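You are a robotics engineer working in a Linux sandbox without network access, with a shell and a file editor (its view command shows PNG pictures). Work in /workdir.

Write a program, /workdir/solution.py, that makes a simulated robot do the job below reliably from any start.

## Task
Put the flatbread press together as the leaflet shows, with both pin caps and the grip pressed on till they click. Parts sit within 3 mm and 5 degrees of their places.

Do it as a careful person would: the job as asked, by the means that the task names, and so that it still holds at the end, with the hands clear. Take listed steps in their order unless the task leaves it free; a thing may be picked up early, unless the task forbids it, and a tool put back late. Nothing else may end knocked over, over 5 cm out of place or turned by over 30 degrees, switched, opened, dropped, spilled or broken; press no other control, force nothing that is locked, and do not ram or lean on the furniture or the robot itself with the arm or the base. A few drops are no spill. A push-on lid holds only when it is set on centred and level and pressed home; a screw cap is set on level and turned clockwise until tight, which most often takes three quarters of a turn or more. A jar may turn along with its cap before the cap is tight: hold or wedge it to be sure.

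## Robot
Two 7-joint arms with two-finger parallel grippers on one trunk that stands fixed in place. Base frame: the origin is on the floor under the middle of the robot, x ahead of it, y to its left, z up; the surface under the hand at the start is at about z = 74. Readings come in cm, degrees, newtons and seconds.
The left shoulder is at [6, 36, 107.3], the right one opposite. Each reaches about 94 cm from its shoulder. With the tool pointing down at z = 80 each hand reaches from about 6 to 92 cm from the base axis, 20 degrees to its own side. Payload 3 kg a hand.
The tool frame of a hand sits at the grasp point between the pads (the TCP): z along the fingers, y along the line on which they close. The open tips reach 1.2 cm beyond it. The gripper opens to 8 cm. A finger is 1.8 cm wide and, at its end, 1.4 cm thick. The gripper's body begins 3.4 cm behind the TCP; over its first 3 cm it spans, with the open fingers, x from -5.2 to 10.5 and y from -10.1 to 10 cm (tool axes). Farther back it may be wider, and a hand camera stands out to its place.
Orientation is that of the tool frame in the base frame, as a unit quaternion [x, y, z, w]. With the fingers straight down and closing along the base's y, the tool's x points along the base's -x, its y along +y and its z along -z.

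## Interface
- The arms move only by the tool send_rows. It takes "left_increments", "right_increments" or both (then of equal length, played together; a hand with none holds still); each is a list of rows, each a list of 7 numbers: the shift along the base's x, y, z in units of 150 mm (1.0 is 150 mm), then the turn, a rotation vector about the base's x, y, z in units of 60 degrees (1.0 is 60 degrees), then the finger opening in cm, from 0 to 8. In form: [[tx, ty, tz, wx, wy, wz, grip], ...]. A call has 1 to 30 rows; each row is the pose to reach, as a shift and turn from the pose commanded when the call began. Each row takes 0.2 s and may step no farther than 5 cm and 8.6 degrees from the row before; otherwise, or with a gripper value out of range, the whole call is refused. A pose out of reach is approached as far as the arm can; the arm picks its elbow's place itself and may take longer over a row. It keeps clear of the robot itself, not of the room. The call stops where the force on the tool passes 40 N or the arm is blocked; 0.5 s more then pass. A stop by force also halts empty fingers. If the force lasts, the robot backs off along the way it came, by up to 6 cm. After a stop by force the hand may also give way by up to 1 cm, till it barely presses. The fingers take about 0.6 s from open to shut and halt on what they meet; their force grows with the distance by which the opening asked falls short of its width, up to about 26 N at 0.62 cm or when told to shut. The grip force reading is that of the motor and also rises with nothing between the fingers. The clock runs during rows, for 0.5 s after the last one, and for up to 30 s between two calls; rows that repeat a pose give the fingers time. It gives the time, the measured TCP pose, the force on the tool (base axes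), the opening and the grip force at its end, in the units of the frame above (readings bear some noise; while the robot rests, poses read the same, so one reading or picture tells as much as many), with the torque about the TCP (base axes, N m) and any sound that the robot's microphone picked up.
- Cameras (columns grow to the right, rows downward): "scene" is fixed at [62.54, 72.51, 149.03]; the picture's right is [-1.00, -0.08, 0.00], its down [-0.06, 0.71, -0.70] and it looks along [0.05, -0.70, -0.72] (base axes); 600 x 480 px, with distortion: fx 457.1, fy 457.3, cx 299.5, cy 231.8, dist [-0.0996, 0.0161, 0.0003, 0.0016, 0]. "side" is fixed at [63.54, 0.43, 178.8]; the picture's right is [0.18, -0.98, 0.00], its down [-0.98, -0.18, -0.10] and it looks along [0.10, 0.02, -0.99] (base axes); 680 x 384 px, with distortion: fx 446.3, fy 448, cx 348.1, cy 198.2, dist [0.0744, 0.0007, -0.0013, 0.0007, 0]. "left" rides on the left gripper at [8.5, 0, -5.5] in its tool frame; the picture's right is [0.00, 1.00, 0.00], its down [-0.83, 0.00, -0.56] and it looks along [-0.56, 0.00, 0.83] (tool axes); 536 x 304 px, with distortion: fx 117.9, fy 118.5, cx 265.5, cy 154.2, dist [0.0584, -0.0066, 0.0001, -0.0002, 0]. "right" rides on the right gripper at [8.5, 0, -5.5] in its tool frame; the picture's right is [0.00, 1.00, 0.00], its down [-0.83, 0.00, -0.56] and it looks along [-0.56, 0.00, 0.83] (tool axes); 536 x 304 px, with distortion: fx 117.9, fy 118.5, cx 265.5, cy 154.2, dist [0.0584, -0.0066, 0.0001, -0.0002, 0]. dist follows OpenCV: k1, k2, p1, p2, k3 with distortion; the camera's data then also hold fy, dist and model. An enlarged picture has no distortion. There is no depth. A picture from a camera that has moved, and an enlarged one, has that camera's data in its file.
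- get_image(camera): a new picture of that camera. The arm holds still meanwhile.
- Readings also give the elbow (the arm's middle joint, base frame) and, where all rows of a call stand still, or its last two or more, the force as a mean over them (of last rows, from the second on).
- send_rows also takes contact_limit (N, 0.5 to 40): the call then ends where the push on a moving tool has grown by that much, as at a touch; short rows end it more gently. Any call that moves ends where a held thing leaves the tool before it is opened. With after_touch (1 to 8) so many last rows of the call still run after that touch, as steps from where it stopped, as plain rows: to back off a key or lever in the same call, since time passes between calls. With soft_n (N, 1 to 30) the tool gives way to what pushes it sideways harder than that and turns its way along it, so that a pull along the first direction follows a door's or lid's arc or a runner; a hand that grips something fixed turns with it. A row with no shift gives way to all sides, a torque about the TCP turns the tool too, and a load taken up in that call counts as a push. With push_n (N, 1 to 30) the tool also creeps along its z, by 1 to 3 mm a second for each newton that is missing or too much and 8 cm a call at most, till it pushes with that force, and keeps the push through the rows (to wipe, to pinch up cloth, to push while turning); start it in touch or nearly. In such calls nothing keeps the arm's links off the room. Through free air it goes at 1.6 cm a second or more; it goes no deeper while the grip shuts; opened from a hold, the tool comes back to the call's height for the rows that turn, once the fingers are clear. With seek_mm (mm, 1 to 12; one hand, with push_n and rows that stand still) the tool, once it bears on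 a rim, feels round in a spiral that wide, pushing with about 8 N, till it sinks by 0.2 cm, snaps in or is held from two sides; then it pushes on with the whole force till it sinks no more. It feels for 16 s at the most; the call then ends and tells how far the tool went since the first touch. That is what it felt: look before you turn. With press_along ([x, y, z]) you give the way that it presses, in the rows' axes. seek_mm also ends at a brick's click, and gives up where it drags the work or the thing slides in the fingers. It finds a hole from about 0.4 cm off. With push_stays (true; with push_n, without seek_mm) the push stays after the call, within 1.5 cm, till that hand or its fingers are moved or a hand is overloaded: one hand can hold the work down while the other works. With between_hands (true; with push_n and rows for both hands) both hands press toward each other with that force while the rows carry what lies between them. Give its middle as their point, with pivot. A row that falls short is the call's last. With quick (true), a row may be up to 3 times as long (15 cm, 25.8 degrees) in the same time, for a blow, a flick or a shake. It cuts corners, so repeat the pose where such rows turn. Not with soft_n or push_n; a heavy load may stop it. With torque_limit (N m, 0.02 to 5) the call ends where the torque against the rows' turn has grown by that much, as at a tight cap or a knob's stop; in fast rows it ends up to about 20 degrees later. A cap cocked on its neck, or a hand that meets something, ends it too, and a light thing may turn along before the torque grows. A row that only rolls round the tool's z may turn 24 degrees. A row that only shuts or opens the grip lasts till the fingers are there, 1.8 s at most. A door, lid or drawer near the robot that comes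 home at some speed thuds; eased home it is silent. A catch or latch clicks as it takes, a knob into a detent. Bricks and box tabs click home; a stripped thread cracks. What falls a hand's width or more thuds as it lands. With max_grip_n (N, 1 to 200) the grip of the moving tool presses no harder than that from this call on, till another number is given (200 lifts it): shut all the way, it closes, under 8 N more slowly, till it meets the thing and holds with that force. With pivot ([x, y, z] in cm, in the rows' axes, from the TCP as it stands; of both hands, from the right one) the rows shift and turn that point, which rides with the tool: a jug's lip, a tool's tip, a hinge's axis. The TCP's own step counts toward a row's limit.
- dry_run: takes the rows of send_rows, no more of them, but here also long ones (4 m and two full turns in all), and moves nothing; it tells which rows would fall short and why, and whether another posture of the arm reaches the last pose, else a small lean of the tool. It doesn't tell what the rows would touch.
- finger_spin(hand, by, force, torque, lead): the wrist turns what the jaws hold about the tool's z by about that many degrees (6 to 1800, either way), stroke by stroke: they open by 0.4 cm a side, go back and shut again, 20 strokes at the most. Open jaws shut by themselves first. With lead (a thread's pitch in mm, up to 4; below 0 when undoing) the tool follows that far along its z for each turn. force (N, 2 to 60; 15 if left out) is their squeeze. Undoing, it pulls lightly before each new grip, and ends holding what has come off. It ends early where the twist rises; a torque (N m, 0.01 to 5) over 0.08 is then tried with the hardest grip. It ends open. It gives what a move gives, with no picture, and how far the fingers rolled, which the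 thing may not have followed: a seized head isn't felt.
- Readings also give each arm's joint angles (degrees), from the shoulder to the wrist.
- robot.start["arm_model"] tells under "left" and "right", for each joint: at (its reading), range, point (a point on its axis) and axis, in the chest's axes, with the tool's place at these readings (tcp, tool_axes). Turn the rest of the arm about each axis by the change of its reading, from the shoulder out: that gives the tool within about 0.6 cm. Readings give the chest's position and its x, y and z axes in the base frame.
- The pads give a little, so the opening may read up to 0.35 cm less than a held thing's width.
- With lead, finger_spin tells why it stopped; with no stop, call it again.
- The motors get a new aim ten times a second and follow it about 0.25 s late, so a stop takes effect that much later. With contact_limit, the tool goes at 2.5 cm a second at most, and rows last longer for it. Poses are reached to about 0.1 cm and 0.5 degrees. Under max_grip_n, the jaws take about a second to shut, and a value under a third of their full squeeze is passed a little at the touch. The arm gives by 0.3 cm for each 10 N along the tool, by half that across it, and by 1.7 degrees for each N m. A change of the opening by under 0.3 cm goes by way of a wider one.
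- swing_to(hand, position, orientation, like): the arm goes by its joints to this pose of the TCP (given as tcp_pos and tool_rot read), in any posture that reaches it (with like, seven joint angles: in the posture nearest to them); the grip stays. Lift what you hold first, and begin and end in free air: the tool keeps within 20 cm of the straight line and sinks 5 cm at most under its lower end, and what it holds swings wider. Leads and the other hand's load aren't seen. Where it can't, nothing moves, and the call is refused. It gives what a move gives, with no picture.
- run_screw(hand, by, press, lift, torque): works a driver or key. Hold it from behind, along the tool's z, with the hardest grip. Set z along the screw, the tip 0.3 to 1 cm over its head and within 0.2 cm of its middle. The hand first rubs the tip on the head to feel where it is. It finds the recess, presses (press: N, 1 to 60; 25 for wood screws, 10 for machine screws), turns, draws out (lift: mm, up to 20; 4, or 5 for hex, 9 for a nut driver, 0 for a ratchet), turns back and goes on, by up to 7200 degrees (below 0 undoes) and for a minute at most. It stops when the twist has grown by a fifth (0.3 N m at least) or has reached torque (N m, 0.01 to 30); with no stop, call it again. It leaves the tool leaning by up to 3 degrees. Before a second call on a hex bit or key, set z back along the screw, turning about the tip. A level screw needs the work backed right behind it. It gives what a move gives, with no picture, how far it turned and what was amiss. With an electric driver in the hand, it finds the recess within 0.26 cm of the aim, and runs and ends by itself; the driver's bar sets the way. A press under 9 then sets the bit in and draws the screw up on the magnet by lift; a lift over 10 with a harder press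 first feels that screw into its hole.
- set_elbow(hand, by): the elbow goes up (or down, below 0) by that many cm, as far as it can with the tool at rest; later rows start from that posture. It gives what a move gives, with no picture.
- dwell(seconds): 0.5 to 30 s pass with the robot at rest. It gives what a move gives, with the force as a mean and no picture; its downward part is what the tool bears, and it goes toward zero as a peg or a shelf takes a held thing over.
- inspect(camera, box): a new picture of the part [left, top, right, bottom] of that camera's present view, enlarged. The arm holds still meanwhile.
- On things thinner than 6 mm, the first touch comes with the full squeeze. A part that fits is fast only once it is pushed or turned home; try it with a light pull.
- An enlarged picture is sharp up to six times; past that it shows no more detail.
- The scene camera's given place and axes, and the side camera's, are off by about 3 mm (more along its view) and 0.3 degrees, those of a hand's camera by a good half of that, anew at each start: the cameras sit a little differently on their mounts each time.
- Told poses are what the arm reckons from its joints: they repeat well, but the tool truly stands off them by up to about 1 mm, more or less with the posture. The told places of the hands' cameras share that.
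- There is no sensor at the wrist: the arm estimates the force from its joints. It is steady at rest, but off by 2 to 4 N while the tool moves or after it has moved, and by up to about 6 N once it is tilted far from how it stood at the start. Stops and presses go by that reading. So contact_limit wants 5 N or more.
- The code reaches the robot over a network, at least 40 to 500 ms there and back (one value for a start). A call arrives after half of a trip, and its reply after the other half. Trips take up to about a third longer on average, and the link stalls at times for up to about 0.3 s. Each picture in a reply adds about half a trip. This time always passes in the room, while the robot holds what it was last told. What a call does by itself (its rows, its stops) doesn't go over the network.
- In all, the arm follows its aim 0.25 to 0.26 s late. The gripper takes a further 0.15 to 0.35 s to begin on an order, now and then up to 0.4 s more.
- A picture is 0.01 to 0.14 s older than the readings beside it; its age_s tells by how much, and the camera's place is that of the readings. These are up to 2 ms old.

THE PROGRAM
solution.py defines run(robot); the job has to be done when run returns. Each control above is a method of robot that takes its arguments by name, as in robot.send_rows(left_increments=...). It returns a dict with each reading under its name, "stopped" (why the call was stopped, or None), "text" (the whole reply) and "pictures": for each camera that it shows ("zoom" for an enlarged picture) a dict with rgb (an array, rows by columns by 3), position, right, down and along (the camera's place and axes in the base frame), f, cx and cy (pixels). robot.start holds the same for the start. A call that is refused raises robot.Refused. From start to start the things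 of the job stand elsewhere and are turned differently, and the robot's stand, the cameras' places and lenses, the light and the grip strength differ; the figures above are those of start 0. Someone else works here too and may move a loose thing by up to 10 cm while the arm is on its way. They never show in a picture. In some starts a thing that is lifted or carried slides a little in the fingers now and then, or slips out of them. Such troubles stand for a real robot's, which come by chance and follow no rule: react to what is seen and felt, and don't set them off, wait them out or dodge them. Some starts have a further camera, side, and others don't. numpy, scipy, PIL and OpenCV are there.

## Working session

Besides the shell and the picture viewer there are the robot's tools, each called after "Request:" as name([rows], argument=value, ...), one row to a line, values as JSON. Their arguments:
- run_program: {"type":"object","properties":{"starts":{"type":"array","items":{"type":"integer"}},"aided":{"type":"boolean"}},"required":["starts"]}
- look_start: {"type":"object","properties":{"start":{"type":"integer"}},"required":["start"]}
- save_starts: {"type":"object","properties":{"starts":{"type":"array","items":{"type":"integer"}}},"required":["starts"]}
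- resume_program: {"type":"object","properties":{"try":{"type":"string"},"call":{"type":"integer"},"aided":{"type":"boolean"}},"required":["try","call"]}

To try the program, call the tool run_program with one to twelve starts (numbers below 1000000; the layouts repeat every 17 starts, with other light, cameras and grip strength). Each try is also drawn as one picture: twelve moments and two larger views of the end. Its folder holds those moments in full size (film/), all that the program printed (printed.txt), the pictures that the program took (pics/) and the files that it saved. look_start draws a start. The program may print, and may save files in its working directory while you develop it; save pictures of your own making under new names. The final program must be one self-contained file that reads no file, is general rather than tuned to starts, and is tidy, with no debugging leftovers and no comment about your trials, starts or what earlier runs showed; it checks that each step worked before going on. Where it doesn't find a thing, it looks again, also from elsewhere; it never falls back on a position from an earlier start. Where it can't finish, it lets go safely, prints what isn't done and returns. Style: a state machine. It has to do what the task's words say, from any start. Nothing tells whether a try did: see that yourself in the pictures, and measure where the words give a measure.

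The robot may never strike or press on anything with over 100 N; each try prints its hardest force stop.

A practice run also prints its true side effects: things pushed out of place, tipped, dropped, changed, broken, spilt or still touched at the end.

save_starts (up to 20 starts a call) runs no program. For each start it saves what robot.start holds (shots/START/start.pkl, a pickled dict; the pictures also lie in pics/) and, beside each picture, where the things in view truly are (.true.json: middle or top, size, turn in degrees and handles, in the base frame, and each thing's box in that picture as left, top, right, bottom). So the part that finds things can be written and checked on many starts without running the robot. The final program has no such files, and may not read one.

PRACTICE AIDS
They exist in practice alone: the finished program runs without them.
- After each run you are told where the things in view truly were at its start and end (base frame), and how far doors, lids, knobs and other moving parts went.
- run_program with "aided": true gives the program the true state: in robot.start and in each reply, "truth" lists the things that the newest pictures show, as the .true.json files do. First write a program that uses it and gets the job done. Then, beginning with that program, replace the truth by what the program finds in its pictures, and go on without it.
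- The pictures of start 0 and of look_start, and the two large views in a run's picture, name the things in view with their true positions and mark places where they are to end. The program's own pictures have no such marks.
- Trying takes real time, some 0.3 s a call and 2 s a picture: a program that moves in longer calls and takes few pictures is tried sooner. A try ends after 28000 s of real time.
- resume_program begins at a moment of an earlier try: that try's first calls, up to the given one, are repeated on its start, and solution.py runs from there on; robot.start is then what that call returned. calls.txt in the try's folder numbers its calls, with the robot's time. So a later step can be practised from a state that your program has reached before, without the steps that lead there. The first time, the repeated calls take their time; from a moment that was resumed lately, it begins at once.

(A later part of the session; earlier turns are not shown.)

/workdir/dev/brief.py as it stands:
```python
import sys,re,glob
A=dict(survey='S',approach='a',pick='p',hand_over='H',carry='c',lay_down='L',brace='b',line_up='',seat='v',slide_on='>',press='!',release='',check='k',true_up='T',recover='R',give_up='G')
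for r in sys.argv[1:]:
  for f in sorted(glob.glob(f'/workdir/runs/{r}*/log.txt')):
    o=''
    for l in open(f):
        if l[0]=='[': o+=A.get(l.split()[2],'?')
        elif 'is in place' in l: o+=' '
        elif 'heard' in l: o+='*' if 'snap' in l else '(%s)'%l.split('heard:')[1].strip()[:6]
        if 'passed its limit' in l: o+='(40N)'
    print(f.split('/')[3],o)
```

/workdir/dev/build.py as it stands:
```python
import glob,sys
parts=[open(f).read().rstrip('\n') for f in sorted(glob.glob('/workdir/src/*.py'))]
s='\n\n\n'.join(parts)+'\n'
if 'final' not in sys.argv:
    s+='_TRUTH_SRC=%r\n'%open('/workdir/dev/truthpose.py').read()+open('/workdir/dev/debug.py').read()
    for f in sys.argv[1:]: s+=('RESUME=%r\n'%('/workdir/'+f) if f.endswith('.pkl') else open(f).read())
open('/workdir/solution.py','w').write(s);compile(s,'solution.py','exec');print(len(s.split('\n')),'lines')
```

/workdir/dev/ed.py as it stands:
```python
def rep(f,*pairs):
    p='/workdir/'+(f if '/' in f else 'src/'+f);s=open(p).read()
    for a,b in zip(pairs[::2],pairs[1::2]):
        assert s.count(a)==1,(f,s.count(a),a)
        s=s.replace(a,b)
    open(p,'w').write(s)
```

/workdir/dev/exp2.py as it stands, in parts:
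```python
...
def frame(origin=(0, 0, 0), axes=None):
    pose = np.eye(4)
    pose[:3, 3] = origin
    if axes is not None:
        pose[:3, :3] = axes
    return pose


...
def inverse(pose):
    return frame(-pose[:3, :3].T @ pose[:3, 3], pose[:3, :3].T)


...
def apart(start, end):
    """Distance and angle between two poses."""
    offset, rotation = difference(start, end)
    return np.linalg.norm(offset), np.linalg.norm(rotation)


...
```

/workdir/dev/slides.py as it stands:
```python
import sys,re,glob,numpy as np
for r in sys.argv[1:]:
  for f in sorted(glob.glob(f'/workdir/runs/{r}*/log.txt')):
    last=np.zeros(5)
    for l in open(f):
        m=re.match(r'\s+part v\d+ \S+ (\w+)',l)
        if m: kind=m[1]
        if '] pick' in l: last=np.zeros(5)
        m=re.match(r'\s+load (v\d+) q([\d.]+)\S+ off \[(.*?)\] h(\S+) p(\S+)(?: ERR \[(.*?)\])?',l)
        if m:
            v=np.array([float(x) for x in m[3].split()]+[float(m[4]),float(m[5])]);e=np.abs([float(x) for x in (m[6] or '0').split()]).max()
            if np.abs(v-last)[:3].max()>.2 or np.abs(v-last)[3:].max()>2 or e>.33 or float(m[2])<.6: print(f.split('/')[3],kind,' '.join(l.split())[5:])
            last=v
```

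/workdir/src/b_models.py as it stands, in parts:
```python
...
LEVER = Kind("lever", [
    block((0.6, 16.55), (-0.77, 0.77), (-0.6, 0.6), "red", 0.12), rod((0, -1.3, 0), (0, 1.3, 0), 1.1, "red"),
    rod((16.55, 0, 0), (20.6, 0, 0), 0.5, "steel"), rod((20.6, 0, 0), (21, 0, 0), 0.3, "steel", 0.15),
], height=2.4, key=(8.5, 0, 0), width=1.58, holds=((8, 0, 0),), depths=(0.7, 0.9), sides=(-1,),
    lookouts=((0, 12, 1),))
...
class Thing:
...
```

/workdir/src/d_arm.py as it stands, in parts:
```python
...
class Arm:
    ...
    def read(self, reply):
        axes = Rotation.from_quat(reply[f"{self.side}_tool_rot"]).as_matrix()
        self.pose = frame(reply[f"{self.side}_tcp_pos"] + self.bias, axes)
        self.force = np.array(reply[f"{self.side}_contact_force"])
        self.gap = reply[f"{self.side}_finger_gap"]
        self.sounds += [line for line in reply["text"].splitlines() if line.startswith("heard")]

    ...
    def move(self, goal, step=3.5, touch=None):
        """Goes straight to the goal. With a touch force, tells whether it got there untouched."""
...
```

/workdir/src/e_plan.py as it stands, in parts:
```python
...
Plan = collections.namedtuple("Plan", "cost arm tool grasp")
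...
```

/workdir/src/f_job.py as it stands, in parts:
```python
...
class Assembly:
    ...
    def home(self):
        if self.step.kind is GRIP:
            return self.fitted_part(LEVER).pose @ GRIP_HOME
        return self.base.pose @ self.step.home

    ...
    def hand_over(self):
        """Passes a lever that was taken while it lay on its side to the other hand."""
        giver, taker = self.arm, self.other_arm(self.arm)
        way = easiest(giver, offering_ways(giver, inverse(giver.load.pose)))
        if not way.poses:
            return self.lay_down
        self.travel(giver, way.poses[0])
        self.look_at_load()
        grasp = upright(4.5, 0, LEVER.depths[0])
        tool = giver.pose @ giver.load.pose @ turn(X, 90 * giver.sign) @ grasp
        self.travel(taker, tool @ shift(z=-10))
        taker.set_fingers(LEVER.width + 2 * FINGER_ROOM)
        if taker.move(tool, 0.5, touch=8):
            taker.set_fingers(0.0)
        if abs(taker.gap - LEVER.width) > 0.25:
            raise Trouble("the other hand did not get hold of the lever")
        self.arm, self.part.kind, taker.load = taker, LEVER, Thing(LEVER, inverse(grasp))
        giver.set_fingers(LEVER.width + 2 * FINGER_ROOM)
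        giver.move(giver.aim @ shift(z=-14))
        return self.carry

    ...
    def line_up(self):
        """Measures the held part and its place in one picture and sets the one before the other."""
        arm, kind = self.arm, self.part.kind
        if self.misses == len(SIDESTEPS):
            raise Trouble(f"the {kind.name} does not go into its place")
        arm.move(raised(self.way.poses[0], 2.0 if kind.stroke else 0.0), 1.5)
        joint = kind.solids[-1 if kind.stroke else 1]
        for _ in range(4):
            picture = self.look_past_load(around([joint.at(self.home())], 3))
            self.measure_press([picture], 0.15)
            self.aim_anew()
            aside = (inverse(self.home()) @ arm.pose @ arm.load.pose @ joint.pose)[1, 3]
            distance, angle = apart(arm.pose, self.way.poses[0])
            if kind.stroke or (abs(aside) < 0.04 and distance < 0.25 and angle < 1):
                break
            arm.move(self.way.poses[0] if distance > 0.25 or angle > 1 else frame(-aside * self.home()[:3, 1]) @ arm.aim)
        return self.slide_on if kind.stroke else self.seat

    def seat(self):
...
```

View /workdir/runs/026_start58/film.png

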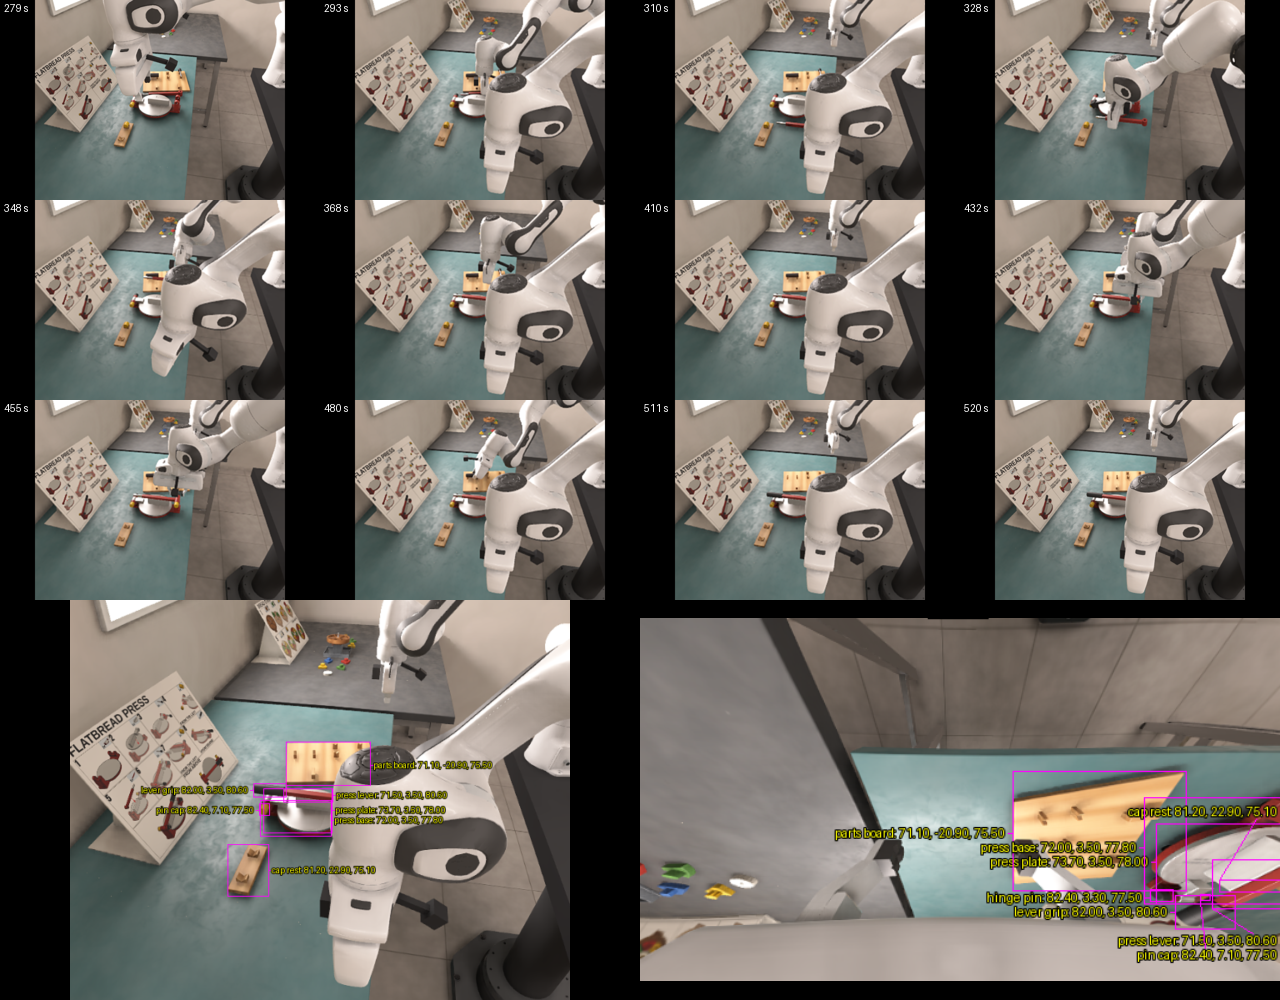

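```bash
cd /workdir; grep -n -B4 "The lever is in place" runs/022_start46/log.txt | cut -c1-150; grep -n "load v" runs/026_start58/log.txt | sed -n 1,3p | cut -c1-80; cat > /tmp/m.py <<'EOF'
import cv2,numpy as np,re
L=open('runs/022_start46/log.txt').read().split('The lever is in place')[0]
n=int(re.findall(r'part v(\d+)',L)[-1])
fs=['runs/022_start46/v%03d.png'%(n-1),'runs/026_start58/v062.png','runs/026_start58/v056.png','runs/026_start58/v055.png']
im=[cv2.imread(f) for f in fs]
im=[cv2.resize(i,(640,int(640*i.shape[0]/i.shape[1]))) for i in im]
h=max(i.shape[0] for i in im)
im=[np.pad(i,((0,h-i.shape[0]),(0,0),(0,0))) for i in im]
cv2.imwrite('/tmp/o.png',np.vstack([np.hstack(im[:2]),np.hstack(im[2:])]))
EOF
python3 /tmp/m.py
```

```text
114-[273s #139] release 
115-[277s #142] check 
116-    part v41 q0.94/176 lever [61.59  3.54 80.41] h-0.3 p0.0 ERR [-0.06 -0.02 -0.19] (-90.0,90)
117-    press v41 q0.94/483 [71.99  3.46 73.9 ] h0.0 p0.0 ERR [-0.01 -0.04 -0.05] (-90.0,0)
118:The lever is in place.
8:    load v54 q0.99/213 off [-0.06 -0.01  0.2 ] h-0.1 p-1.5 ERR [-0.05 -0.08 -0
19:    load v57 q0.77/245 off [0.17 0.04 0.07] h-0.1 p-0.9 ERR [-0.11 -0.1  -0.1
21:    load v58 q0.89/243 off [0.32 0.01 0.14] h0.0 p-1.5 ERR [-0.   -0.12 -0.08
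```

View /tmp/o.png

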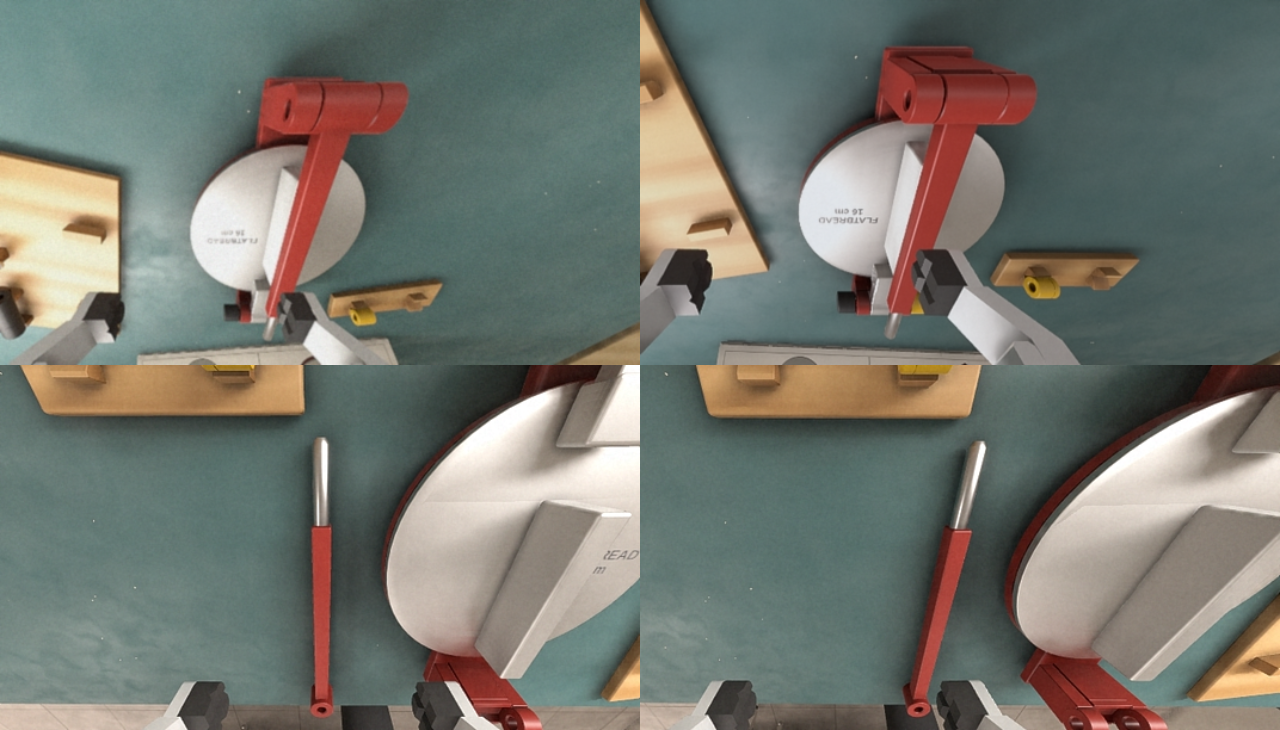

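```bash
cd /workdir; cat > /tmp/e.py <<'EOF'
exec(open('dev/ed.py').read())
rep('src/f_job.py', '''        self.arm, self.part.kind, taker.load = taker, LEVER, Thing(LEVER, inverse(grasp))
''', '''        self.arm, self.part.kind, taker.load = taker, LEVER, Thing(LEVER, inverse(grasp))
        self.plan = Plan(0.0, taker, self.part.pose @ grasp, grasp)
''', '''            distance, angle = apart(arm.pose, self.way.poses[0])
            if kind.stroke or (abs(aside) < 0.04 and distance < 0.25 and angle < 1):
                break
            arm.move(self.way.poses[0] if distance > 0.25 or angle > 1 else frame(-aside * self.home()[:3, 1]) @ arm.aim)
''', '''            distance, angle = apart(arm.pose, self.way.poses[0])
            close = distance < 0.25 and angle < 1
            if kind.stroke or (close and abs(aside) < 0.04):
                break
            arm.move(frame(-aside * self.home()[:3, 1]) @ arm.aim if close else self.way.poses[0])
''')
EOF
python3 /tmp/e.py; awk 'length>120{print FILENAME": "FNR": "length}' src/*.py; python3 -m pyflakes --version 2>&1 | head -1; python3 dev/build.py; cp -r src bak/src_026
```

```text
python3.13: No module named pyflakes
1601 lines
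```

Request:
run_program(starts=[61,62,63,64,65,66,67,68,69,70,71,72], aided=true)

```text
start 61: the program ran to its end; ended at 392 s after 247 calls; force stops 0; side effects: none; picture: runs/027_start61/film.png
truly, at the start (base frame, cm): press plate middle [67.6, 39.0, 76.0], turned 71.0 degrees; press lever middle [74.5, -5.6, 77.0], turned -90.0 degrees; hinge pin middle [72.5, -17.6, 77.0], turned -96.0 degrees; hinge pin middle [65.0, -17.5, 77.0], turned -96.0 degrees; pin cap middle [85.4, 33.2, 76.6], turned 87.0 degrees; pin cap middle [85.8, 40.2, 76.6], turned 87.0 degrees; lever grip middle [81.8, -15.6, 77.0], turned -90.0 degrees; parts board middle [74.3, -13.1, 75.5], turned -90.0 degrees; press base middle [72.0, 13.5, 77.8], turned -90.0 degrees
truly, at the end (base frame, cm): press plate middle [73.7, 13.5, 78.0], turned -90.0 degrees; press lever middle [71.5, 13.5, 80.6], turned -90.0 degrees; hinge pin middle [61.6, 13.3, 80.5], turned 0.0 degrees; hinge pin middle [82.4, 13.3, 77.5], turned -2.0 degrees; pin cap middle [82.4, 17.1, 77.5], turned 0.0 degrees; pin cap middle [61.6, 17.1, 80.5], turned 0.0 degrees; lever grip middle [82.0, 13.5, 80.6], turned -90.0 degrees; cap rest middle [85.6, 36.7, 75.1], turned -92.0 degrees; press base middle [72.0, 13.5, 77.8], turned -90.0 degrees; parts board middle [74.3, -13.1, 75.5], turned -90.0 degrees
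#247 The press is put together.
#247 real 497s cpu 55s pictures 65

start 62: the program ran to its end; ended at 454 s after 263 calls; force stops 0; side effects: none; picture: runs/027_start62/film.png
truly, at the start (base frame, cm): press plate middle [67.2, 26.3, 76.0], turned -45.0 degrees; press lever middle [71.0, -23.0, 77.0], turned -94.0 degrees; hinge pin middle [68.2, -34.9, 77.0], turned -99.0 degrees; hinge pin middle [60.7, -34.4, 77.0], turned -99.0 degrees; pin cap middle [84.7, 20.4, 76.6], turned 93.0 degrees; pin cap middle [84.3, 27.4, 76.6], turned 93.0 degrees; lever grip middle [77.6, -33.5, 77.0], turned -94.0 degrees; parts board middle [70.3, -30.5, 75.5], turned -94.0 degrees; press base middle [72.0, -1.5, 77.8], turned -90.0 degrees; cap rest middle [84.5, 23.9, 75.1], turned -87.0 degrees
truly, at the end (base frame, cm): press plate middle [73.7, -1.5, 78.0], turned -90.0 degrees; press lever middle [71.5, -1.5, 80.6], turned -90.0 degrees; hinge pin middle [61.6, -1.7, 80.5], turned -180.0 degrees; hinge pin middle [82.4, -1.7, 77.5], turned 180.0 degrees; pin cap middle [61.6, 2.1, 80.5], turned 0.0 degrees; pin cap middle [82.4, 2.1, 77.5], turned 180.0 degrees; lever grip middle [82.0, -1.5, 80.6], turned -90.0 degrees; parts board middle [70.3, -30.6, 75.5], turned -94.0 degrees; cap rest middle [84.6, 23.8, 75.1], turned -88.0 degrees
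#28 Trouble: the plate slipped out of the fingers.
#263 The press is put together.
#263 real 522s cpu 66s pictures 72

start 63: the program ran to its end; ended at 460 s after 244 calls; force stops 0; side effects: none; picture: runs/027_start63/film.png
truly, at the start (base frame, cm): press plate middle [67.0, 25.9, 76.0], turned -158.0 degrees; press lever middle [79.0, -16.6, 77.0], turned -103.0 degrees; hinge pin middle [74.4, -27.9, 77.0], turned -109.0 degrees; hinge pin middle [67.1, -26.2, 77.0], turned -109.0 degrees; pin cap middle [84.6, 17.3, 76.6], turned 103.0 degrees; pin cap middle [83.1, 24.1, 76.6], turned 103.0 degrees; lever grip middle [83.9, -28.0, 77.0], turned -103.0 degrees; parts board middle [77.1, -23.9, 75.5], turned -103.0 degrees; press base middle [72.0, 3.5, 77.8], turned -90.0 degrees; cap rest middle [83.9, 20.7, 75.1], turned -77.0 degrees
truly, at the end (base frame, cm): press plate middle [73.8, 3.5, 78.0], turned -90.0 degrees; press lever middle [71.5, 3.5, 80.6], turned -90.0 degrees; hinge pin middle [61.6, 3.4, 80.5], turned -2.0 degrees; hinge pin middle [82.4, 3.3, 77.5], turned 180.0 degrees; pin cap middle [61.6, 7.2, 80.5], turned 0.0 degrees; pin cap middle [82.4, 7.1, 77.5], turned 180.0 degrees; lever grip middle [82.0, 3.5, 80.6], turned -90.0 degrees; parts board middle [77.1, -24.0, 75.5], turned -103.0 degrees; cap rest middle [83.9, 20.7, 75.1], turned -77.0 degrees; press base middle [72.0, 3.5, 77.8], turned -90.0 degrees
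#244 The press is put together.
#244 real 560s cpu 68s pictures 65

start 64: the program ran to its end; ended at 432 s after 230 calls; force stops 0; side effects: none; picture: runs/027_start64/film.png
truly, at the start (base frame, cm): press plate middle [68.4, 36.4, 76.0], turned 162.0 degrees; press lever middle [72.6, -16.9, 77.0], turned -69.0 degrees; hinge pin middle [75.0, -28.8, 77.0], turned -75.0 degrees; hinge pin middle [68.0, -31.5, 77.0], turned -75.0 degrees; pin cap middle [83.1, 22.7, 76.6], turned 83.0 degrees; pin cap middle [83.9, 29.6, 76.6], turned 83.0 degrees; lever grip middle [82.9, -23.7, 77.0], turned -69.0 degrees; parts board middle [75.0, -24.0, 75.5], turned -69.0 degrees; press base middle [72.0, 3.5, 77.8], turned -90.0 degrees; cap rest middle [83.5, 26.1, 75.1], turned -97.0 degrees
truly, at the end (base frame, cm): press plate middle [73.8, 3.6, 78.0], turned -90.0 degrees; press lever middle [71.5, 3.5, 80.6], turned -90.0 degrees; hinge pin middle [82.4, 3.3, 77.5], turned 180.0 degrees; hinge pin middle [61.6, 3.3, 80.5], turned -2.0 degrees; pin cap middle [61.6, 7.1, 80.5], turned 0.0 degrees; pin cap middle [82.4, 7.1, 77.5], turned 180.0 degrees; lever grip middle [82.0, 3.4, 80.6], turned -90.0 degrees; parts board middle [75.1, -24.0, 75.5], turned -70.0 degrees; cap rest middle [83.3, 26.1, 75.1], turned -98.0 degrees; press base middle [72.0, 3.5, 77.8], turned -90.0 degrees
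#230 The press is put together.
#230 real 492s cpu 43s pictures 61

start 65: the program ran to its end; ended at 404 s after 238 calls; force stops 0; side effects: none; picture: runs/027_start65/film.png
truly, at the start (base frame, cm): press plate middle [68.8, 33.4, 76.0], turned -170.0 degrees; press lever middle [75.2, -15.7, 77.0], turned -64.0 degrees; hinge pin middle [78.8, -27.4, 77.0], turned -69.0 degrees; hinge pin middle [72.0, -30.7, 77.0], turned -69.0 degrees; pin cap middle [83.4, 26.3, 76.6], turned 64.0 degrees; pin cap middle [86.5, 32.6, 76.6], turned 64.0 degrees; lever grip middle [86.2, -21.5, 77.0], turned -64.0 degrees; press base middle [72.0, 3.5, 77.8], turned -90.0 degrees
truly, at the end (base frame, cm): press plate middle [73.7, 3.6, 78.0], turned -90.0 degrees; press lever middle [71.5, 3.6, 80.6], turned -90.0 degrees; hinge pin middle [61.6, 3.4, 80.5], turned -2.0 degrees; hinge pin middle [82.4, 3.4, 77.5], turned -2.0 degrees; pin cap middle [82.4, 7.2, 77.5], turned 180.0 degrees; pin cap middle [61.6, 7.2, 80.5], turned 0.0 degrees; lever grip middle [82.0, 3.5, 80.6], turned -90.0 degrees; parts board middle [78.3, -22.5, 75.5], turned -64.0 degrees; cap rest middle [85.0, 29.4, 75.1], turned -117.0 degrees; press base middle [72.0, 3.5, 77.8], turned -90.0 degrees
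#238 The press is put together.
#238 real 484s cpu 42s pictures 63

start 66: the program ran to its end; ended at 430 s after 266 calls; force stops 0; side effects: none; picture: runs/027_start66/film.png
truly, at the start (base frame, cm): press plate middle [64.0, 26.9, 76.0], turned 122.0 degrees; press lever middle [76.6, -19.5, 77.0], turned -98.0 degrees; hinge pin middle [73.1, -31.2, 77.0], turned -103.0 degrees; hinge pin middle [65.6, -30.2, 77.0], turned -103.0 degrees; pin cap middle [85.1, 25.3, 76.6], turned 72.0 degrees; pin cap middle [87.3, 32.0, 76.6], turned 72.0 degrees; lever grip middle [82.5, -30.4, 77.0], turned -98.0 degrees; parts board middle [75.4, -26.9, 75.5], turned -98.0 degrees; press base middle [72.0, 3.5, 77.8], turned -90.0 degrees; cap rest middle [86.2, 28.7, 75.1], turned -108.0 degrees
truly, at the end (base frame, cm): press plate middle [73.8, 3.6, 78.0], turned -90.0 degrees; press lever middle [71.5, 3.5, 80.6], turned -90.0 degrees; hinge pin middle [82.4, 3.3, 77.5], turned 180.0 degrees; hinge pin middle [61.6, 3.4, 80.5], turned -2.0 degrees; pin cap middle [82.4, 7.1, 77.5], turned 180.0 degrees; pin cap middle [61.6, 7.2, 80.5], turned 0.0 degrees; lever grip middle [82.0, 3.5, 80.6], turned -90.0 degrees; parts board middle [75.4, -26.8, 75.5], turned -98.0 degrees; cap rest middle [86.5, 28.6, 75.1], turned -109.0 degrees; press base middle [72.0, 3.5, 77.8], turned -90.0 degrees
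#266 The press is put together.
#266 real 514s cpu 55s pictures 69

start 67: the program ran to its end; ended at 373 s after 229 calls; force stops 0; side effects: none; picture: runs/027_start67/film.png
truly, at the start (base frame, cm): press plate middle [66.6, 19.6, 76.0], turned -93.0 degrees; press lever middle [75.8, -17.3, 77.0], turned -102.0 degrees; hinge pin middle [71.4, -28.7, 77.0], turned -107.0 degrees; hinge pin middle [64.1, -27.2, 77.0], turned -107.0 degrees; pin cap middle [85.0, 15.6, 76.6], turned 97.0 degrees; pin cap middle [84.1, 22.5, 76.6], turned 97.0 degrees; lever grip middle [80.9, -28.6, 77.0], turned -102.0 degrees; parts board middle [74.0, -24.6, 75.5], turned -102.0 degrees; press base middle [72.0, -1.5, 77.8], turned -90.0 degrees; cap rest middle [84.5, 19.0, 75.1], turned -83.0 degrees
truly, at the end (base frame, cm): press plate middle [73.7, -1.5, 78.0], turned -90.0 degrees; press lever middle [71.5, -1.4, 80.6], turned -90.0 degrees; hinge pin middle [61.6, -1.7, 80.5], turned -1.0 degrees; hinge pin middle [82.4, -1.7, 77.5], turned -180.0 degrees; pin cap middle [61.6, 2.1, 80.5], turned 0.0 degrees; pin cap middle [82.4, 2.1, 77.5], turned -180.0 degrees; lever grip middle [82.0, -1.4, 80.6], turned -90.0 degrees; parts board middle [74.1, -24.7, 75.5], turned -102.0 degrees; cap rest middle [84.4, 18.9, 75.1], turned -83.0 degrees
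#229 The press is put together.
#229 real 441s cpu 44s pictures 61

start 68: the program ran to its end; ended at 430 s after 261 calls; force stops 0; side effects: none; picture: runs/027_start68/film.png
truly, at the start (base frame, cm): press plate middle [68.3, 33.1, 76.0], turned -96.0 degrees; press lever middle [79.2, -12.1, 77.0], turned -117.0 degrees; hinge pin middle [71.9, -21.9, 77.0], turned -123.0 degrees; hinge pin middle [65.2, -18.5, 77.0], turned -123.0 degrees; pin cap middle [83.2, 23.8, 76.6], turned 89.0 degrees; pin cap middle [83.3, 30.8, 76.6], turned 89.0 degrees; lever grip middle [81.1, -24.4, 77.0], turned -117.0 degrees; press base middle [72.0, 8.5, 77.8], turned -90.0 degrees; cap rest middle [83.3, 27.3, 75.1], turned -91.0 degrees; parts board middle [75.5, -18.7, 75.5], turned -117.0 degrees
truly, at the end (base frame, cm): press plate middle [73.8, 8.5, 78.0], turned -90.0 degrees; press lever middle [71.5, 8.6, 80.6], turned -90.0 degrees; hinge pin middle [61.6, 8.4, 80.5], turned -2.0 degrees; hinge pin middle [82.4, 8.4, 77.5], turned -180.0 degrees; pin cap middle [61.6, 12.2, 80.5], turned 0.0 degrees; pin cap middle [82.4, 12.2, 77.5], turned 2.0 degrees; lever grip middle [82.0, 8.6, 80.6], turned -90.0 degrees; cap rest middle [83.3, 27.3, 75.1], turned -90.0 degrees; parts board middle [75.5, -18.7, 75.5], turned -117.0 degrees; press base middle [72.0, 8.5, 77.8], turned -90.0 degrees
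#261 The press is put together.
#261 real 524s cpu 52s pictures 69

start 69: the program ran to its end; ended at 550 s after 263 calls; force stops 0; side effects: none; picture: runs/027_start69/film.png
truly, at the start (base frame, cm): press plate middle [65.0, 30.5, 76.0], turned 161.0 degrees; press lever middle [74.1, -13.5, 77.0], turned -68.0 degrees; hinge pin middle [76.8, -25.4, 77.0], turned -74.0 degrees; hinge pin middle [69.8, -28.2, 77.0], turned -74.0 degrees; pin cap middle [84.3, 31.6, 76.6], turned 109.0 degrees; pin cap middle [82.0, 38.2, 76.6], turned 109.0 degrees; lever grip middle [84.6, -20.1, 77.0], turned -68.0 degrees; parts board middle [76.7, -20.6, 75.5], turned -68.0 degrees; press base middle [72.0, 8.5, 77.8], turned -90.0 degrees; cap rest middle [83.2, 34.9, 75.1], turned -71.0 degrees
truly, at the end (base frame, cm): press plate middle [73.8, 8.5, 78.0], turned -90.0 degrees; press lever middle [71.5, 8.5, 80.6], turned -90.0 degrees; hinge pin middle [61.6, 8.3, 80.5], turned -2.0 degrees; hinge pin middle [82.4, 8.3, 77.5], turned 0.0 degrees; pin cap middle [61.6, 12.1, 80.5], turned 0.0 degrees; pin cap middle [82.4, 12.1, 77.5], turned 180.0 degrees; lever grip middle [82.0, 8.5, 80.6], turned -90.0 degrees; cap rest middle [82.9, 34.8, 75.1], turned -69.0 degrees; parts board middle [76.7, -20.6, 75.5], turned -68.0 degrees; press base middle [72.0, 8.5, 77.8], turned -90.0 degrees
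#263 The press is put together.
#263 real 591s cpu 61s pictures 68

start 70: the program ran to its end; ended at 426 s after 259 calls; force stops 0; side effects: none; picture: runs/027_start70/film.png
truly, at the start (base frame, cm): press plate middle [65.5, 36.6, 76.0], turned 145.0 degrees; press lever middle [74.4, -13.6, 77.0], turned -97.0 degrees; hinge pin middle [71.0, -25.3, 77.0], turned -102.0 degrees; hinge pin middle [63.5, -24.4, 77.0], turned -102.0 degrees; pin cap middle [84.8, 30.0, 76.6], turned 86.0 degrees; pin cap middle [85.3, 36.9, 76.6], turned 86.0 degrees; lever grip middle [80.4, -24.4, 77.0], turned -97.0 degrees; parts board middle [73.3, -21.0, 75.5], turned -97.0 degrees; press base middle [72.0, 8.5, 77.8], turned -90.0 degrees
truly, at the end (base frame, cm): press plate middle [73.8, 8.6, 78.0], turned -90.0 degrees; press lever middle [71.5, 8.5, 80.6], turned -90.0 degrees; hinge pin middle [82.4, 8.3, 77.5], turned 180.0 degrees; hinge pin middle [61.6, 8.4, 80.5], turned -180.0 degrees; pin cap middle [61.6, 12.2, 80.5], turned 0.0 degrees; pin cap middle [82.4, 12.1, 77.5], turned 0.0 degrees; lever grip middle [82.0, 8.5, 80.6], turned -90.0 degrees; parts board middle [73.3, -20.8, 75.5], turned -97.0 degrees; cap rest middle [85.0, 33.4, 75.1], turned -94.0 degrees; press base middle [72.0, 8.5, 77.8], turned -90.0 degrees
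#26 Trouble: the hand met something on its way down to the plate.
#259 The press is put together.
#259 real 508s cpu 54s pictures 68

start 71: the program ran to its end; ended at 447 s after 245 calls; force stops 0; side effects: none; picture: runs/027_start71/film.png
truly, at the start (base frame, cm): press plate middle [68.0, 37.7, 76.0], turned 103.0 degrees; press lever middle [71.6, -7.0, 77.0], turned -98.0 degrees; hinge pin middle [67.9, -18.6, 77.0], turned -104.0 degrees; hinge pin middle [60.5, -17.5, 77.0], turned -104.0 degrees; pin cap middle [85.5, 31.9, 76.6], turned 86.0 degrees; pin cap middle [85.9, 38.9, 76.6], turned 86.0 degrees; lever grip middle [77.4, -17.9, 77.0], turned -98.0 degrees; parts board middle [70.3, -14.4, 75.5], turned -98.0 degrees; press base middle [72.0, 13.5, 77.8], turned -90.0 degrees; cap rest middle [85.7, 35.4, 75.1], turned -94.0 degrees
truly, at the end (base frame, cm): press plate middle [73.7, 13.6, 78.0], turned -90.0 degrees; press lever middle [71.5, 13.6, 80.6], turned -90.0 degrees; hinge pin middle [61.6, 13.4, 80.5], turned -4.0 degrees; hinge pin middle [82.4, 13.4, 77.5], turned -180.0 degrees; pin cap middle [82.4, 17.2, 77.5], turned 0.0 degrees; pin cap middle [61.6, 17.2, 80.5], turned 0.0 degrees; lever grip middle [82.0, 13.5, 80.6], turned -90.0 degrees; cap rest middle [85.7, 35.4, 75.1], turned -94.0 degrees; parts board middle [70.3, -14.4, 75.5], turned -98.0 degrees; press base middle [72.0, 13.5, 77.8], turned -90.0 degrees
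#245 The press is put together.
#245 real 503s cpu 51s pictures 67

start 72: the program ran to its end; ended at 409 s after 247 calls; force stops 0; side effects: none; picture: runs/027_start72/film.png
truly, at the start (base frame, cm): press plate middle [69.1, 34.8, 76.0], turned -86.0 degrees; press lever middle [74.2, -7.4, 77.0], turned -93.0 degrees; hinge pin middle [71.6, -19.4, 77.0], turned -99.0 degrees; hinge pin middle [64.1, -18.9, 77.0], turned -99.0 degrees; pin cap middle [84.7, 25.4, 76.6], turned 89.0 degrees; pin cap middle [84.8, 32.4, 76.6], turned 89.0 degrees; lever grip middle [81.0, -17.8, 77.0], turned -93.0 degrees; press base middle [72.0, 8.5, 77.8], turned -90.0 degrees; parts board middle [73.6, -14.9, 75.5], turned -93.0 degrees; cap rest middle [84.8, 28.9, 75.1], turned -91.0 degrees
truly, at the end (base frame, cm): press plate middle [73.8, 8.5, 78.0], turned -90.0 degrees; press lever middle [71.5, 8.5, 80.6], turned -90.0 degrees; hinge pin middle [61.6, 8.3, 80.5], turned -177.0 degrees; hinge pin middle [82.4, 8.4, 77.5], turned 180.0 degrees; pin cap middle [82.4, 12.2, 77.5], turned 180.0 degrees; pin cap middle [61.6, 12.1, 80.5], turned 0.0 degrees; lever grip middle [82.0, 8.5, 80.6], turned -90.0 degrees; cap rest middle [84.5, 28.9, 75.1], turned -88.0 degrees; parts board middle [73.6, -14.8, 75.5], turned -93.0 degrees; press base middle [72.0, 8.5, 77.8], turned -90.0 degrees
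#247 The press is put together.
#247 real 526s cpu 62s pictures 66
```

```bash
cd /workdir; for d in runs/027_*; do echo $d snaps $(grep -c snap $d/log.txt) $(grep -o "heard: [a-z ,]*" $d/log.txt | sort | uniq -c | tr '\n' ' '); done; sed -n 1,45p runs/027_start70/log.txt | cut -c1-170; python3 dev/slides.py runs/027_* 2>&1 | tail -30 | cut -c1-200
```

```text
runs/027_start61 snaps 3 3 heard: snap
runs/027_start62 snaps 3 3 heard: snap
runs/027_start63 snaps 3 3 heard: snap
runs/027_start64 snaps 3 3 heard: snap
runs/027_start65 snaps 3 3 heard: snap
runs/027_start66 snaps 3 3 heard: snap
runs/027_start67 snaps 3 3 heard: snap
runs/027_start68 snaps 3 3 heard: snap
runs/027_start69 snaps 3 3 heard: snap
runs/027_start70 snaps 3 3 heard: snap
runs/027_start71 snaps 3 3 heard: snap
runs/027_start72 snaps 3 3 heard: snap
[2s #4] survey 
    seek v4 leaflet q0.98 [99.41 -4.87 73.9 ] h9.6 p0.0
    seek v8 leaflet q0.95 [99.91 -5.04 73.9 ] h7.9 p0.0
    seek v7 base q0.95 [71.93  8.45 73.9 ] h0.0 p-0.0 ERR [-0.07 -0.05 -0.05] (-90.0,0)
    seek v7 plate q0.96 [66.5  37.92 73.98] h-125.1 p0.8 ERR [ 0.   -0.09  0.  ] (145.0,0)
    seek v7 cap q0.98 [84.91 29.88 76.4 ] h-3.3 p26.9 ERR [ 0.11 -0.12 -0.2 ] (86.0,90)
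    seek v7 lever q0.95 [ 64.48 -12.41  77.  ] h-7.1 p-0.1 ERR [-0.05 -0.04 -0.02] (-97.0,90)
    seek v7 cap q0.94 [85.48 36.94 76.3 ] h-90.5 p-5.5 ERR [ 0.18  0.04 -0.3 ] (86.0,90)
    seek v7 grip q0.97 [ 80.19 -24.41  76.7 ] h172.3 p3.2 ERR [-0.06 -0.03 -0.3 ] (-97.0,91)
    seek v7 pin q0.97 [ 63.09 -27.71  76.7 ] h83.7 p-4.7 ERR [-0.06 -0.09 -0.57] (-102.0,90)
    seek v7 pin q0.96 [ 70.6  -28.73  76.5 ] h80.7 p-7.8 ERR [ 0.11 -0.25 -0.94] (-102.0,90)
    seek v7 parts board q0.91 [ 73.23 -21.06  73.9 ] h-7.1 p-0.0 ERR [-0.07 -0.06 -0.15] (-97.0,0)
    seek v7 cap rest q0.98 [85.26 33.4  73.9 ] h-4.4 p-0.0 ERR [ 0.26 -0.   -0.15] (-94.0,0)
[13s #18] approach 
    part v10 q0.97/303 plate [66.56 37.97 73.91] h-125.2 p0.0 ERR [ 0.05 -0.06 -0.09] (145.0,0)
[48s #23] pick left cost 0.2 lean [-0.  0.] spin 55
      #26 l [66.26, 37.53, 77.65] F [-2.4, -1.4, 0.5] gap 2.75 0.1 ['TOUCH']
Trouble: the hand met something on its way down to the plate.
[55s #26] recover 
[59s #30] approach 
    seek v12 plate q0.98 [69.17 44.83 74.  ] h-122.7 p0.5 ERR [ 0.05 -0.14  0.01] (147.0,0)
    part v12 q0.98/188 plate [69.17 44.85 73.99] h-122.5 p0.0 ERR [ 0.03 -0.12 -0.01] (147.0,0)
[64s #35] pick left cost 0.4 lean [-8.  5.] spin 58
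      #38 l [68.81, 44.46, 76.7] F [-1.4, -0.7, 0.1] gap 2.78 0.1 
      #39 l [68.81, 44.46, 76.71] gap 1.4 33.4
      #40 l [68.83, 44.53, 80.24] gap 1.38 33.2
[76s #40] carry 
    load v13 q0.99/388 off [ 0.05  0.02 -0.08] h0.0 p0.4 ERR [ 0.   -0.14 -0.09] (147.0,0)
    load v14 q0.99/334 off [ 0.04  0.01 -0.09] h-0.0 p0.3 ERR [-0.04 -0.06 -0.1 ] (-90.0,1)
    press v14 q0.93/456 [72.02  8.34 73.9 ] h-0.1 p-0.0 ERR [ 0.02 -0.16 -0.05] (-90.0,0)
[88s #46] line_up 
    load v15 q0.99/384 off [ 0.05  0.01 -0.1 ] h-0.0 p0.2 ERR [ 0.01 -0.04 -0.09] (-90.0,0)
    press v15 q0.96/98 [71.99  8.45 73.9 ] h0.1 p-0.0 ERR [-0.01 -0.05 -0.05] (-90.0,0)
    load v16 q0.98/385 off [ 0.05  0.01 -0.1 ] h0.0 p0.2 ERR [ 0.03 -0.08 -0.07] (-90.0,0)
    press v16 q0.99/89 [71.98  8.43 73.9 ] h0.0 p-0.0 ERR [-0.02 -0.07 -0.05] (-90.0,0)
[90s #50] seat 
      #51 l [72.56, 8.61, 80.49] F [-1.9, -1.1, -6.1] gap 1.38 32.6 
      #52 l [72.56, 8.47, 78.72] F [-0.8, -0.2, -6.4] gap 1.38 32.5 ['TOUCH']
[97s #52] release 
[101s #55] check 
    part v18 q0.98/282 plate [72.05  8.47 75.94] h-0.2 p0.0 ERR [ 0.   -0.14 -0.06] (-90.0,0)
    press v18 q0.94/322 [71.99  8.42 73.9 ] h-0.0 p-0.0 ERR [-0.01 -0.08 -0.05] (-90.0,0)
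The plate is in place.
[105s #60] approach 
    part v20 q0.84/166 pin [ 70.6  -28.5   76.88] h82.9 p-0.0 ERR [ 0.    0.02 -0.12] (-102.0,90)
```

```bash
cd /workdir; python3 dev/brief.py runs/027_* 2>&1 | cut -c1-420
```

```text
(no output)
```

```bash
cd /workdir; cat dev/brief.py | head -20; R=$(ls runs | grep ^027); python3 dev/brief.py $R | cut -c1-520; python3 dev/slides.py $R | cut -c1-170 | tail -30
```

```text
import sys,re,glob
A=dict(survey='S',approach='a',pick='p',hand_over='H',carry='c',lay_down='L',brace='b',line_up='',seat='v',slide_on='>',press='!',release='',check='k',true_up='T',recover='R',give_up='G')
for r in sys.argv[1:]:
  for f in sorted(glob.glob(f'/workdir/runs/{r}*/log.txt')):
    o=''
    for l in open(f):
        if l[0]=='[': o+=A.get(l.split()[2],'?')
        elif 'is in place' in l: o+=' '
        elif 'heard' in l: o+='*' if 'snap' in l else '(%s)'%l.split('heard:')[1].strip()[:6]
        if 'passed its limit' in l: o+='(40N)'
    print(f.split('/')[3],o)
027_start61 Sapcvk apc>k apcb>!*k apcvk apc>k apcb>!*k apcLapc>!*k T
027_start62 SapRSapcvk apc>k apcb>!*k apcvk apc>k apcb>!*k apc>!*k T
027_start63 SapcLapcvk apc>k apcb>!*k apcvk apc>k apcb>!*k apc>*!k T
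027_start64 Sapcvk apc>k apcb>!*k apcvk apc>k apcb>!*k apc>*!k T
027_start65 Sapcvk apc>k apcb>!*k apcvk apc>k apcb>!*k apc>*!k T
027_start66 Sapcvk apc>k apcb>!*k apcvk apc>k apcb>!*k apcLapcLapc>*!k T
027_start67 Sapcvk apc>k apcb>!*k apcvk apc>k apcb>!*k apc>*!k T
027_start68 Sapcvk apc>k apcb>!*k apcvk apc>k apcb>!*k apcLapc>*!k T
027_start69 Sapcvk apc>>>>k apcb>!*k apcvk apc>k apcb>!*k apcLapc>*!k T
027_start70 SapRapcvk apc>k apcb>!*k apcvk apc>k apcb>!*k apcLapc>*!k T
027_start71 Sapcvk apc>k apcb>!*k apcvk apc>k apcb>!*k apcLapc>*!k T
027_start72 Sapcvk apc>k apcb>!*k apcvk apc>k apcb>!*k apcLapc>*!k T
027_start61 lever v34 q0.95/246 off [-0.01 0.01 -0.23] h-0.0 p0.1 ERR [-0.04 0.02 -0.03] (-90.0,90)
027_start62 cap v36 q0.59/24 off [-0.02 0.01 -0.06] h-0.0 p-0.0 ERR [ 0.17 -0.04 0.12] (180.0,90)
027_start66 pin v20 q1.00/78 off [ 0.11 -0.01 0.11] h-0.2 p3.1 ERR [-0.04 0.05 -0.22] (-173.0,88)
027_start70 cap v28 q0.58/34 off [0.05 0. 0.04] h-0.0 p-0.1 ERR [ 0.02 -0.03 0.09] (-9.0,90)
```

```bash
cd /workdir; awk '/The plate is in place/{f=1} /pin is in place/{f=0} f' runs/027_start69/log.txt | cut -c1-150; echo ......; awk "/lever's pin cap is in place/{f=1} f" runs/027_start66/log.txt | cut -c1-150 | head -44
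```

```text
The plate is in place.
[110s #48] approach 
    seek v18 pin q0.64 [ 70.92 -31.26  76.71] h112.5 p1.5 ERR [-0.12 -0.05 -0.21] (-74.0,90)
    part v18 q0.64/155 pin [ 70.92 -31.26  76.71] h112.5 p1.5 ERR [-0.12 -0.05 -0.21] (-74.0,90)
[126s #54] pick right cost 4.6 lean [20.  8.] spin 113
      #57 r [70.96, -31.41, 77.51] F [0.7, -1.5, 1.8] gap 3.27 0.1 
      #58 r [71.02, -31.46, 77.46] gap 1.86 39.2
      #59 r [71.04, -31.45, 80.99] gap 1.86 39.3
[142s #59] carry 
    load v19 q0.91/29 off [ 0.07 -0.    0.01] h-0.2 p-0.9 ERR [-0.06  0.01 -0.22] (-117.0,90)
    load v20 q1.00/32 off [ 0.08 -0.01 -0.16] h-0.1 p-1.5 ERR [ 0.05 -0.05 -0.21] (179.0,90)
    press v20 q0.92/391 [72.03  8.36 73.9 ] h-0.8 p-0.0 ERR [ 0.03 -0.14 -0.05] (-90.0,0)
[149s #63] line_up 
    load v21 q1.00/36 off [ 0.15 -0.   -0.17] h-0.1 p-1.3 ERR [-0.04 -0.05 -0.3 ] (179.0,90)
    press v21 q0.69/61 [72.15  8.24 73.9 ] h-0.9 p-0.0 ERR [ 0.15 -0.26 -0.05] (-90.0,0)
[150s #65] slide_on 
      #67 r [82.06, 2.49, 78.33] F [-2.8, -2.1, 0.1] gap 1.86 38.9 ['TOUCH']
      #68 r [82.1, -2.23, 78.42] F [-0.6, -1.7, 1.1] gap 1.86 39.2 
      #69 r [82.1, -3.01, 78.37] F [-0.7, -1.3, 0.8] gap 1.86 38.8 
[166s #69] line_up 
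    load v22 q1.00/38 off [ 0.18 -0.   -0.27] h0.0 p-1.7 ERR [ 0.05  0.05 -0.26] (177.0,90)
    press v22 q0.85/72 [72.12  8.18 73.9 ] h-1.3 p-0.0 ERR [ 0.12 -0.32 -0.05] (-90.0,0)
[167s #71] slide_on 
      #73 r [81.99, 2.49, 78.42] F [-2.9, -3.2, -2.8] gap 1.86 38.8 ['TOUCH']
      #74 r [81.99, -2.3, 78.48] F [-0.9, -2.1, -0.1] gap 1.86 38.5 
      #75 r [81.96, -3.17, 78.47] F [-0.4, -2.2, 1.3] gap 1.86 38.7 
[183s #75] line_up 
    load v23 q1.00/35 off [ 0.2  -0.01 -0.29] h0.0 p-2.8 ERR [-0.02  0.04 -0.31] (175.0,91)
    press v23 q0.85/77 [72.07  8.18 73.9 ] h-1.4 p-0.0 ERR [ 0.07 -0.32 -0.05] (-90.0,0)
[184s #77] slide_on 
      #79 r [81.94, -1.87, 78.62] F [-1.5, -4.6, 0.8] gap 1.89 38.8 ['TOUCH']
      #80 r [81.92, -3.07, 78.66] F [-0.4, -3.4, 1.0] gap 1.89 39.1 
[192s #80] line_up 
    load v24 q1.00/29 off [ 0.24 -0.   -0.37] h0.0 p-4.0 ERR [ 0.    0.12 -0.28] (168.0,92)
    press v24 q0.87/75 [72.04  8.15 73.9 ] h-1.6 p-0.0 ERR [ 0.04 -0.35 -0.05] (-90.0,0)
[193s #82] slide_on 
      #84 r [81.92, 2.43, 78.39] F [-2.1, -7.6, -1.6] gap 1.89 38.7 
      #85 r [81.96, 3.08, 78.39] F [-1.0, -5.3, -2.3] gap 1.86 39.0 
[203s #85] release 
[207s #88] check 
    part v26 q0.88/106 pin [82.46  3.52 77.19] h89.9 p-0.0 ERR [ 0.07 -0.03 -0.41] (-166.0,89)
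    press v26 q0.74/190 [71.96  8.29 73.9 ] h-1.5 p-0.0 ERR [-0.04 -0.21 -0.05] (-90.0,0)
......
The lever's pin cap is in place.
[301s #195] approach 
    part v53 q0.98/154 grip [ 82.22 -30.32  76.76] h172.7 p1.6 ERR [-0.13  0.06 -0.24] (-98.0,91) mouth 0.78/0.00
[313s #201] pick right cost 9.4 lean [4. 1.] spin -7
      #204 r [82.28, -30.33, 77.46] F [-0.8, -0.3, 0.4] gap 3.67 0.1 
      #205 r [82.29, -30.35, 77.43] gap 2.26 38.9
      #206 r [82.25, -30.34, 80.91] gap 2.26 39.0
[324s #206] carry 
    load v54 q1.00/90 off [-0.03  0.01 -0.04] h-0.2 p0.1 ERR [-0.15 -0.04 -0.14] (-98.0,91)
[324s #207] lay_down 
      #210 r [67.09, -9.54, 75.71] F [-1.1, -0.5, 1.6] gap 2.26 39.4 
[334s #212] approach 
    part v56 q0.94/164 grip [67.07 -9.03 75.07] h178.6 p0.0 ERR [-0.08 -0.04 -0.13] (-92.0,89) mouth 1.07/0.01
    part v58 q1.00/168 grip [67.05 -8.98 74.94] h179.0 p0.0 ERR [-0.1   0.02 -0.26] (-92.0,89) mouth 0.17/0.00
[355s #223] pick right cost 9.2 lean [0. 0.] spin -1
      #225 r [67.09, -9.05, 75.5] F [-0.6, -0.6, 1.2] gap 3.71 0.1 
      #226 r [67.09, -9.05, 75.5] gap 2.18 39.3
      #227 r [67.08, -9.06, 79.02] gap 2.15 38.9
[367s #227] carry 
    load v59 q1.00/86 off [-0.02  0.01  0.06] h0.1 p0.4 ERR [-0.11 -0.06 -0.22] (-91.0,90)
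[367s #228] lay_down 
      #230 r [67.04, -9.45, 75.59] F [-1.4, 0.3, 0.9] gap 2.15 39.4 
[373s #232] approach 
    part v61 q0.95/164 grip [66.94 -9.45 75.12] h179.2 p0.0 ERR [-0.11 -0.05 -0.08] (-91.0,89) mouth 1.00/0.01
[382s #237] pick left cost 7.1 lean [  4. -20.] spin -1
      #239 l [66.77, -9.41, 75.95] F [-0.5, -0.3, -0.7] gap 3.67 0.0 
      #240 l [66.77, -9.4, 75.94] gap 2.22 39.4
      #241 l [66.81, -9.48, 79.45] gap 2.22 38.8
[392s #241] carry 
    load v62 q0.80/73 off [-0.03  0.   -0.01] h-0.4 p0.5 ERR [-0.14 -0.05 -0.02] (-91.0,90)
    load v63 q1.00/31 off [-0.04  0.01 -0.02] h-0.3 p0.3 ERR [-0.15 -0.07 -0.02] (-91.0,89)
    load v64 q1.00/31 off [-0.05  0.01 -0.03] h-0.3 p0.2 ERR [-0.16 -0.02 -0.06] (-91.0,89)
    press v64 q0.88/159 [71.93  3.34 73.9 ] h0.6 p-0.0 ERR [-0.07 -0.16 -0.05] (-90.0,0)
    hinged v64 q0.92/379 lever [-10.4   0.2   6.6] h-0.6 p-0.0 ERR [-0.12 -0.06 -0.1 ] (-90.0,90)
[400s #247] line_up 
    load v65 q0.90/65 off [-0.04  0.   -0.02] h-0.4 p0.4 ERR [-0.14 -0.06 -0.03] (-90.0,90)
    press v65 q1.00/17 [71.93  3.34 73.9 ] h0.6 p-0.0 ERR [-0.07 -0.16 -0.05] (-90.0,0)
[401s #249] slide_on 
      #251 l [81.52, 3.72, 81.32] F [2.9, -1.0, 1.5] gap 2.18 38.7 ['heard: snap']
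[407s #251] press 
[407s #251] release 
[410s #254] check 
    part v67 q0.90/137 grip [81.76  3.37 80.45] h180.0 p0.0 ERR [-0.09 -0.13 -0.15] (-90.0,90) mouth -1.52/0.01
    press v67 q0.94/145 [71.88  3.62 73.9 ] h-0.8 p-0.0 ERR [-0.12  0.12 -0.05] (-90.0,0)
```

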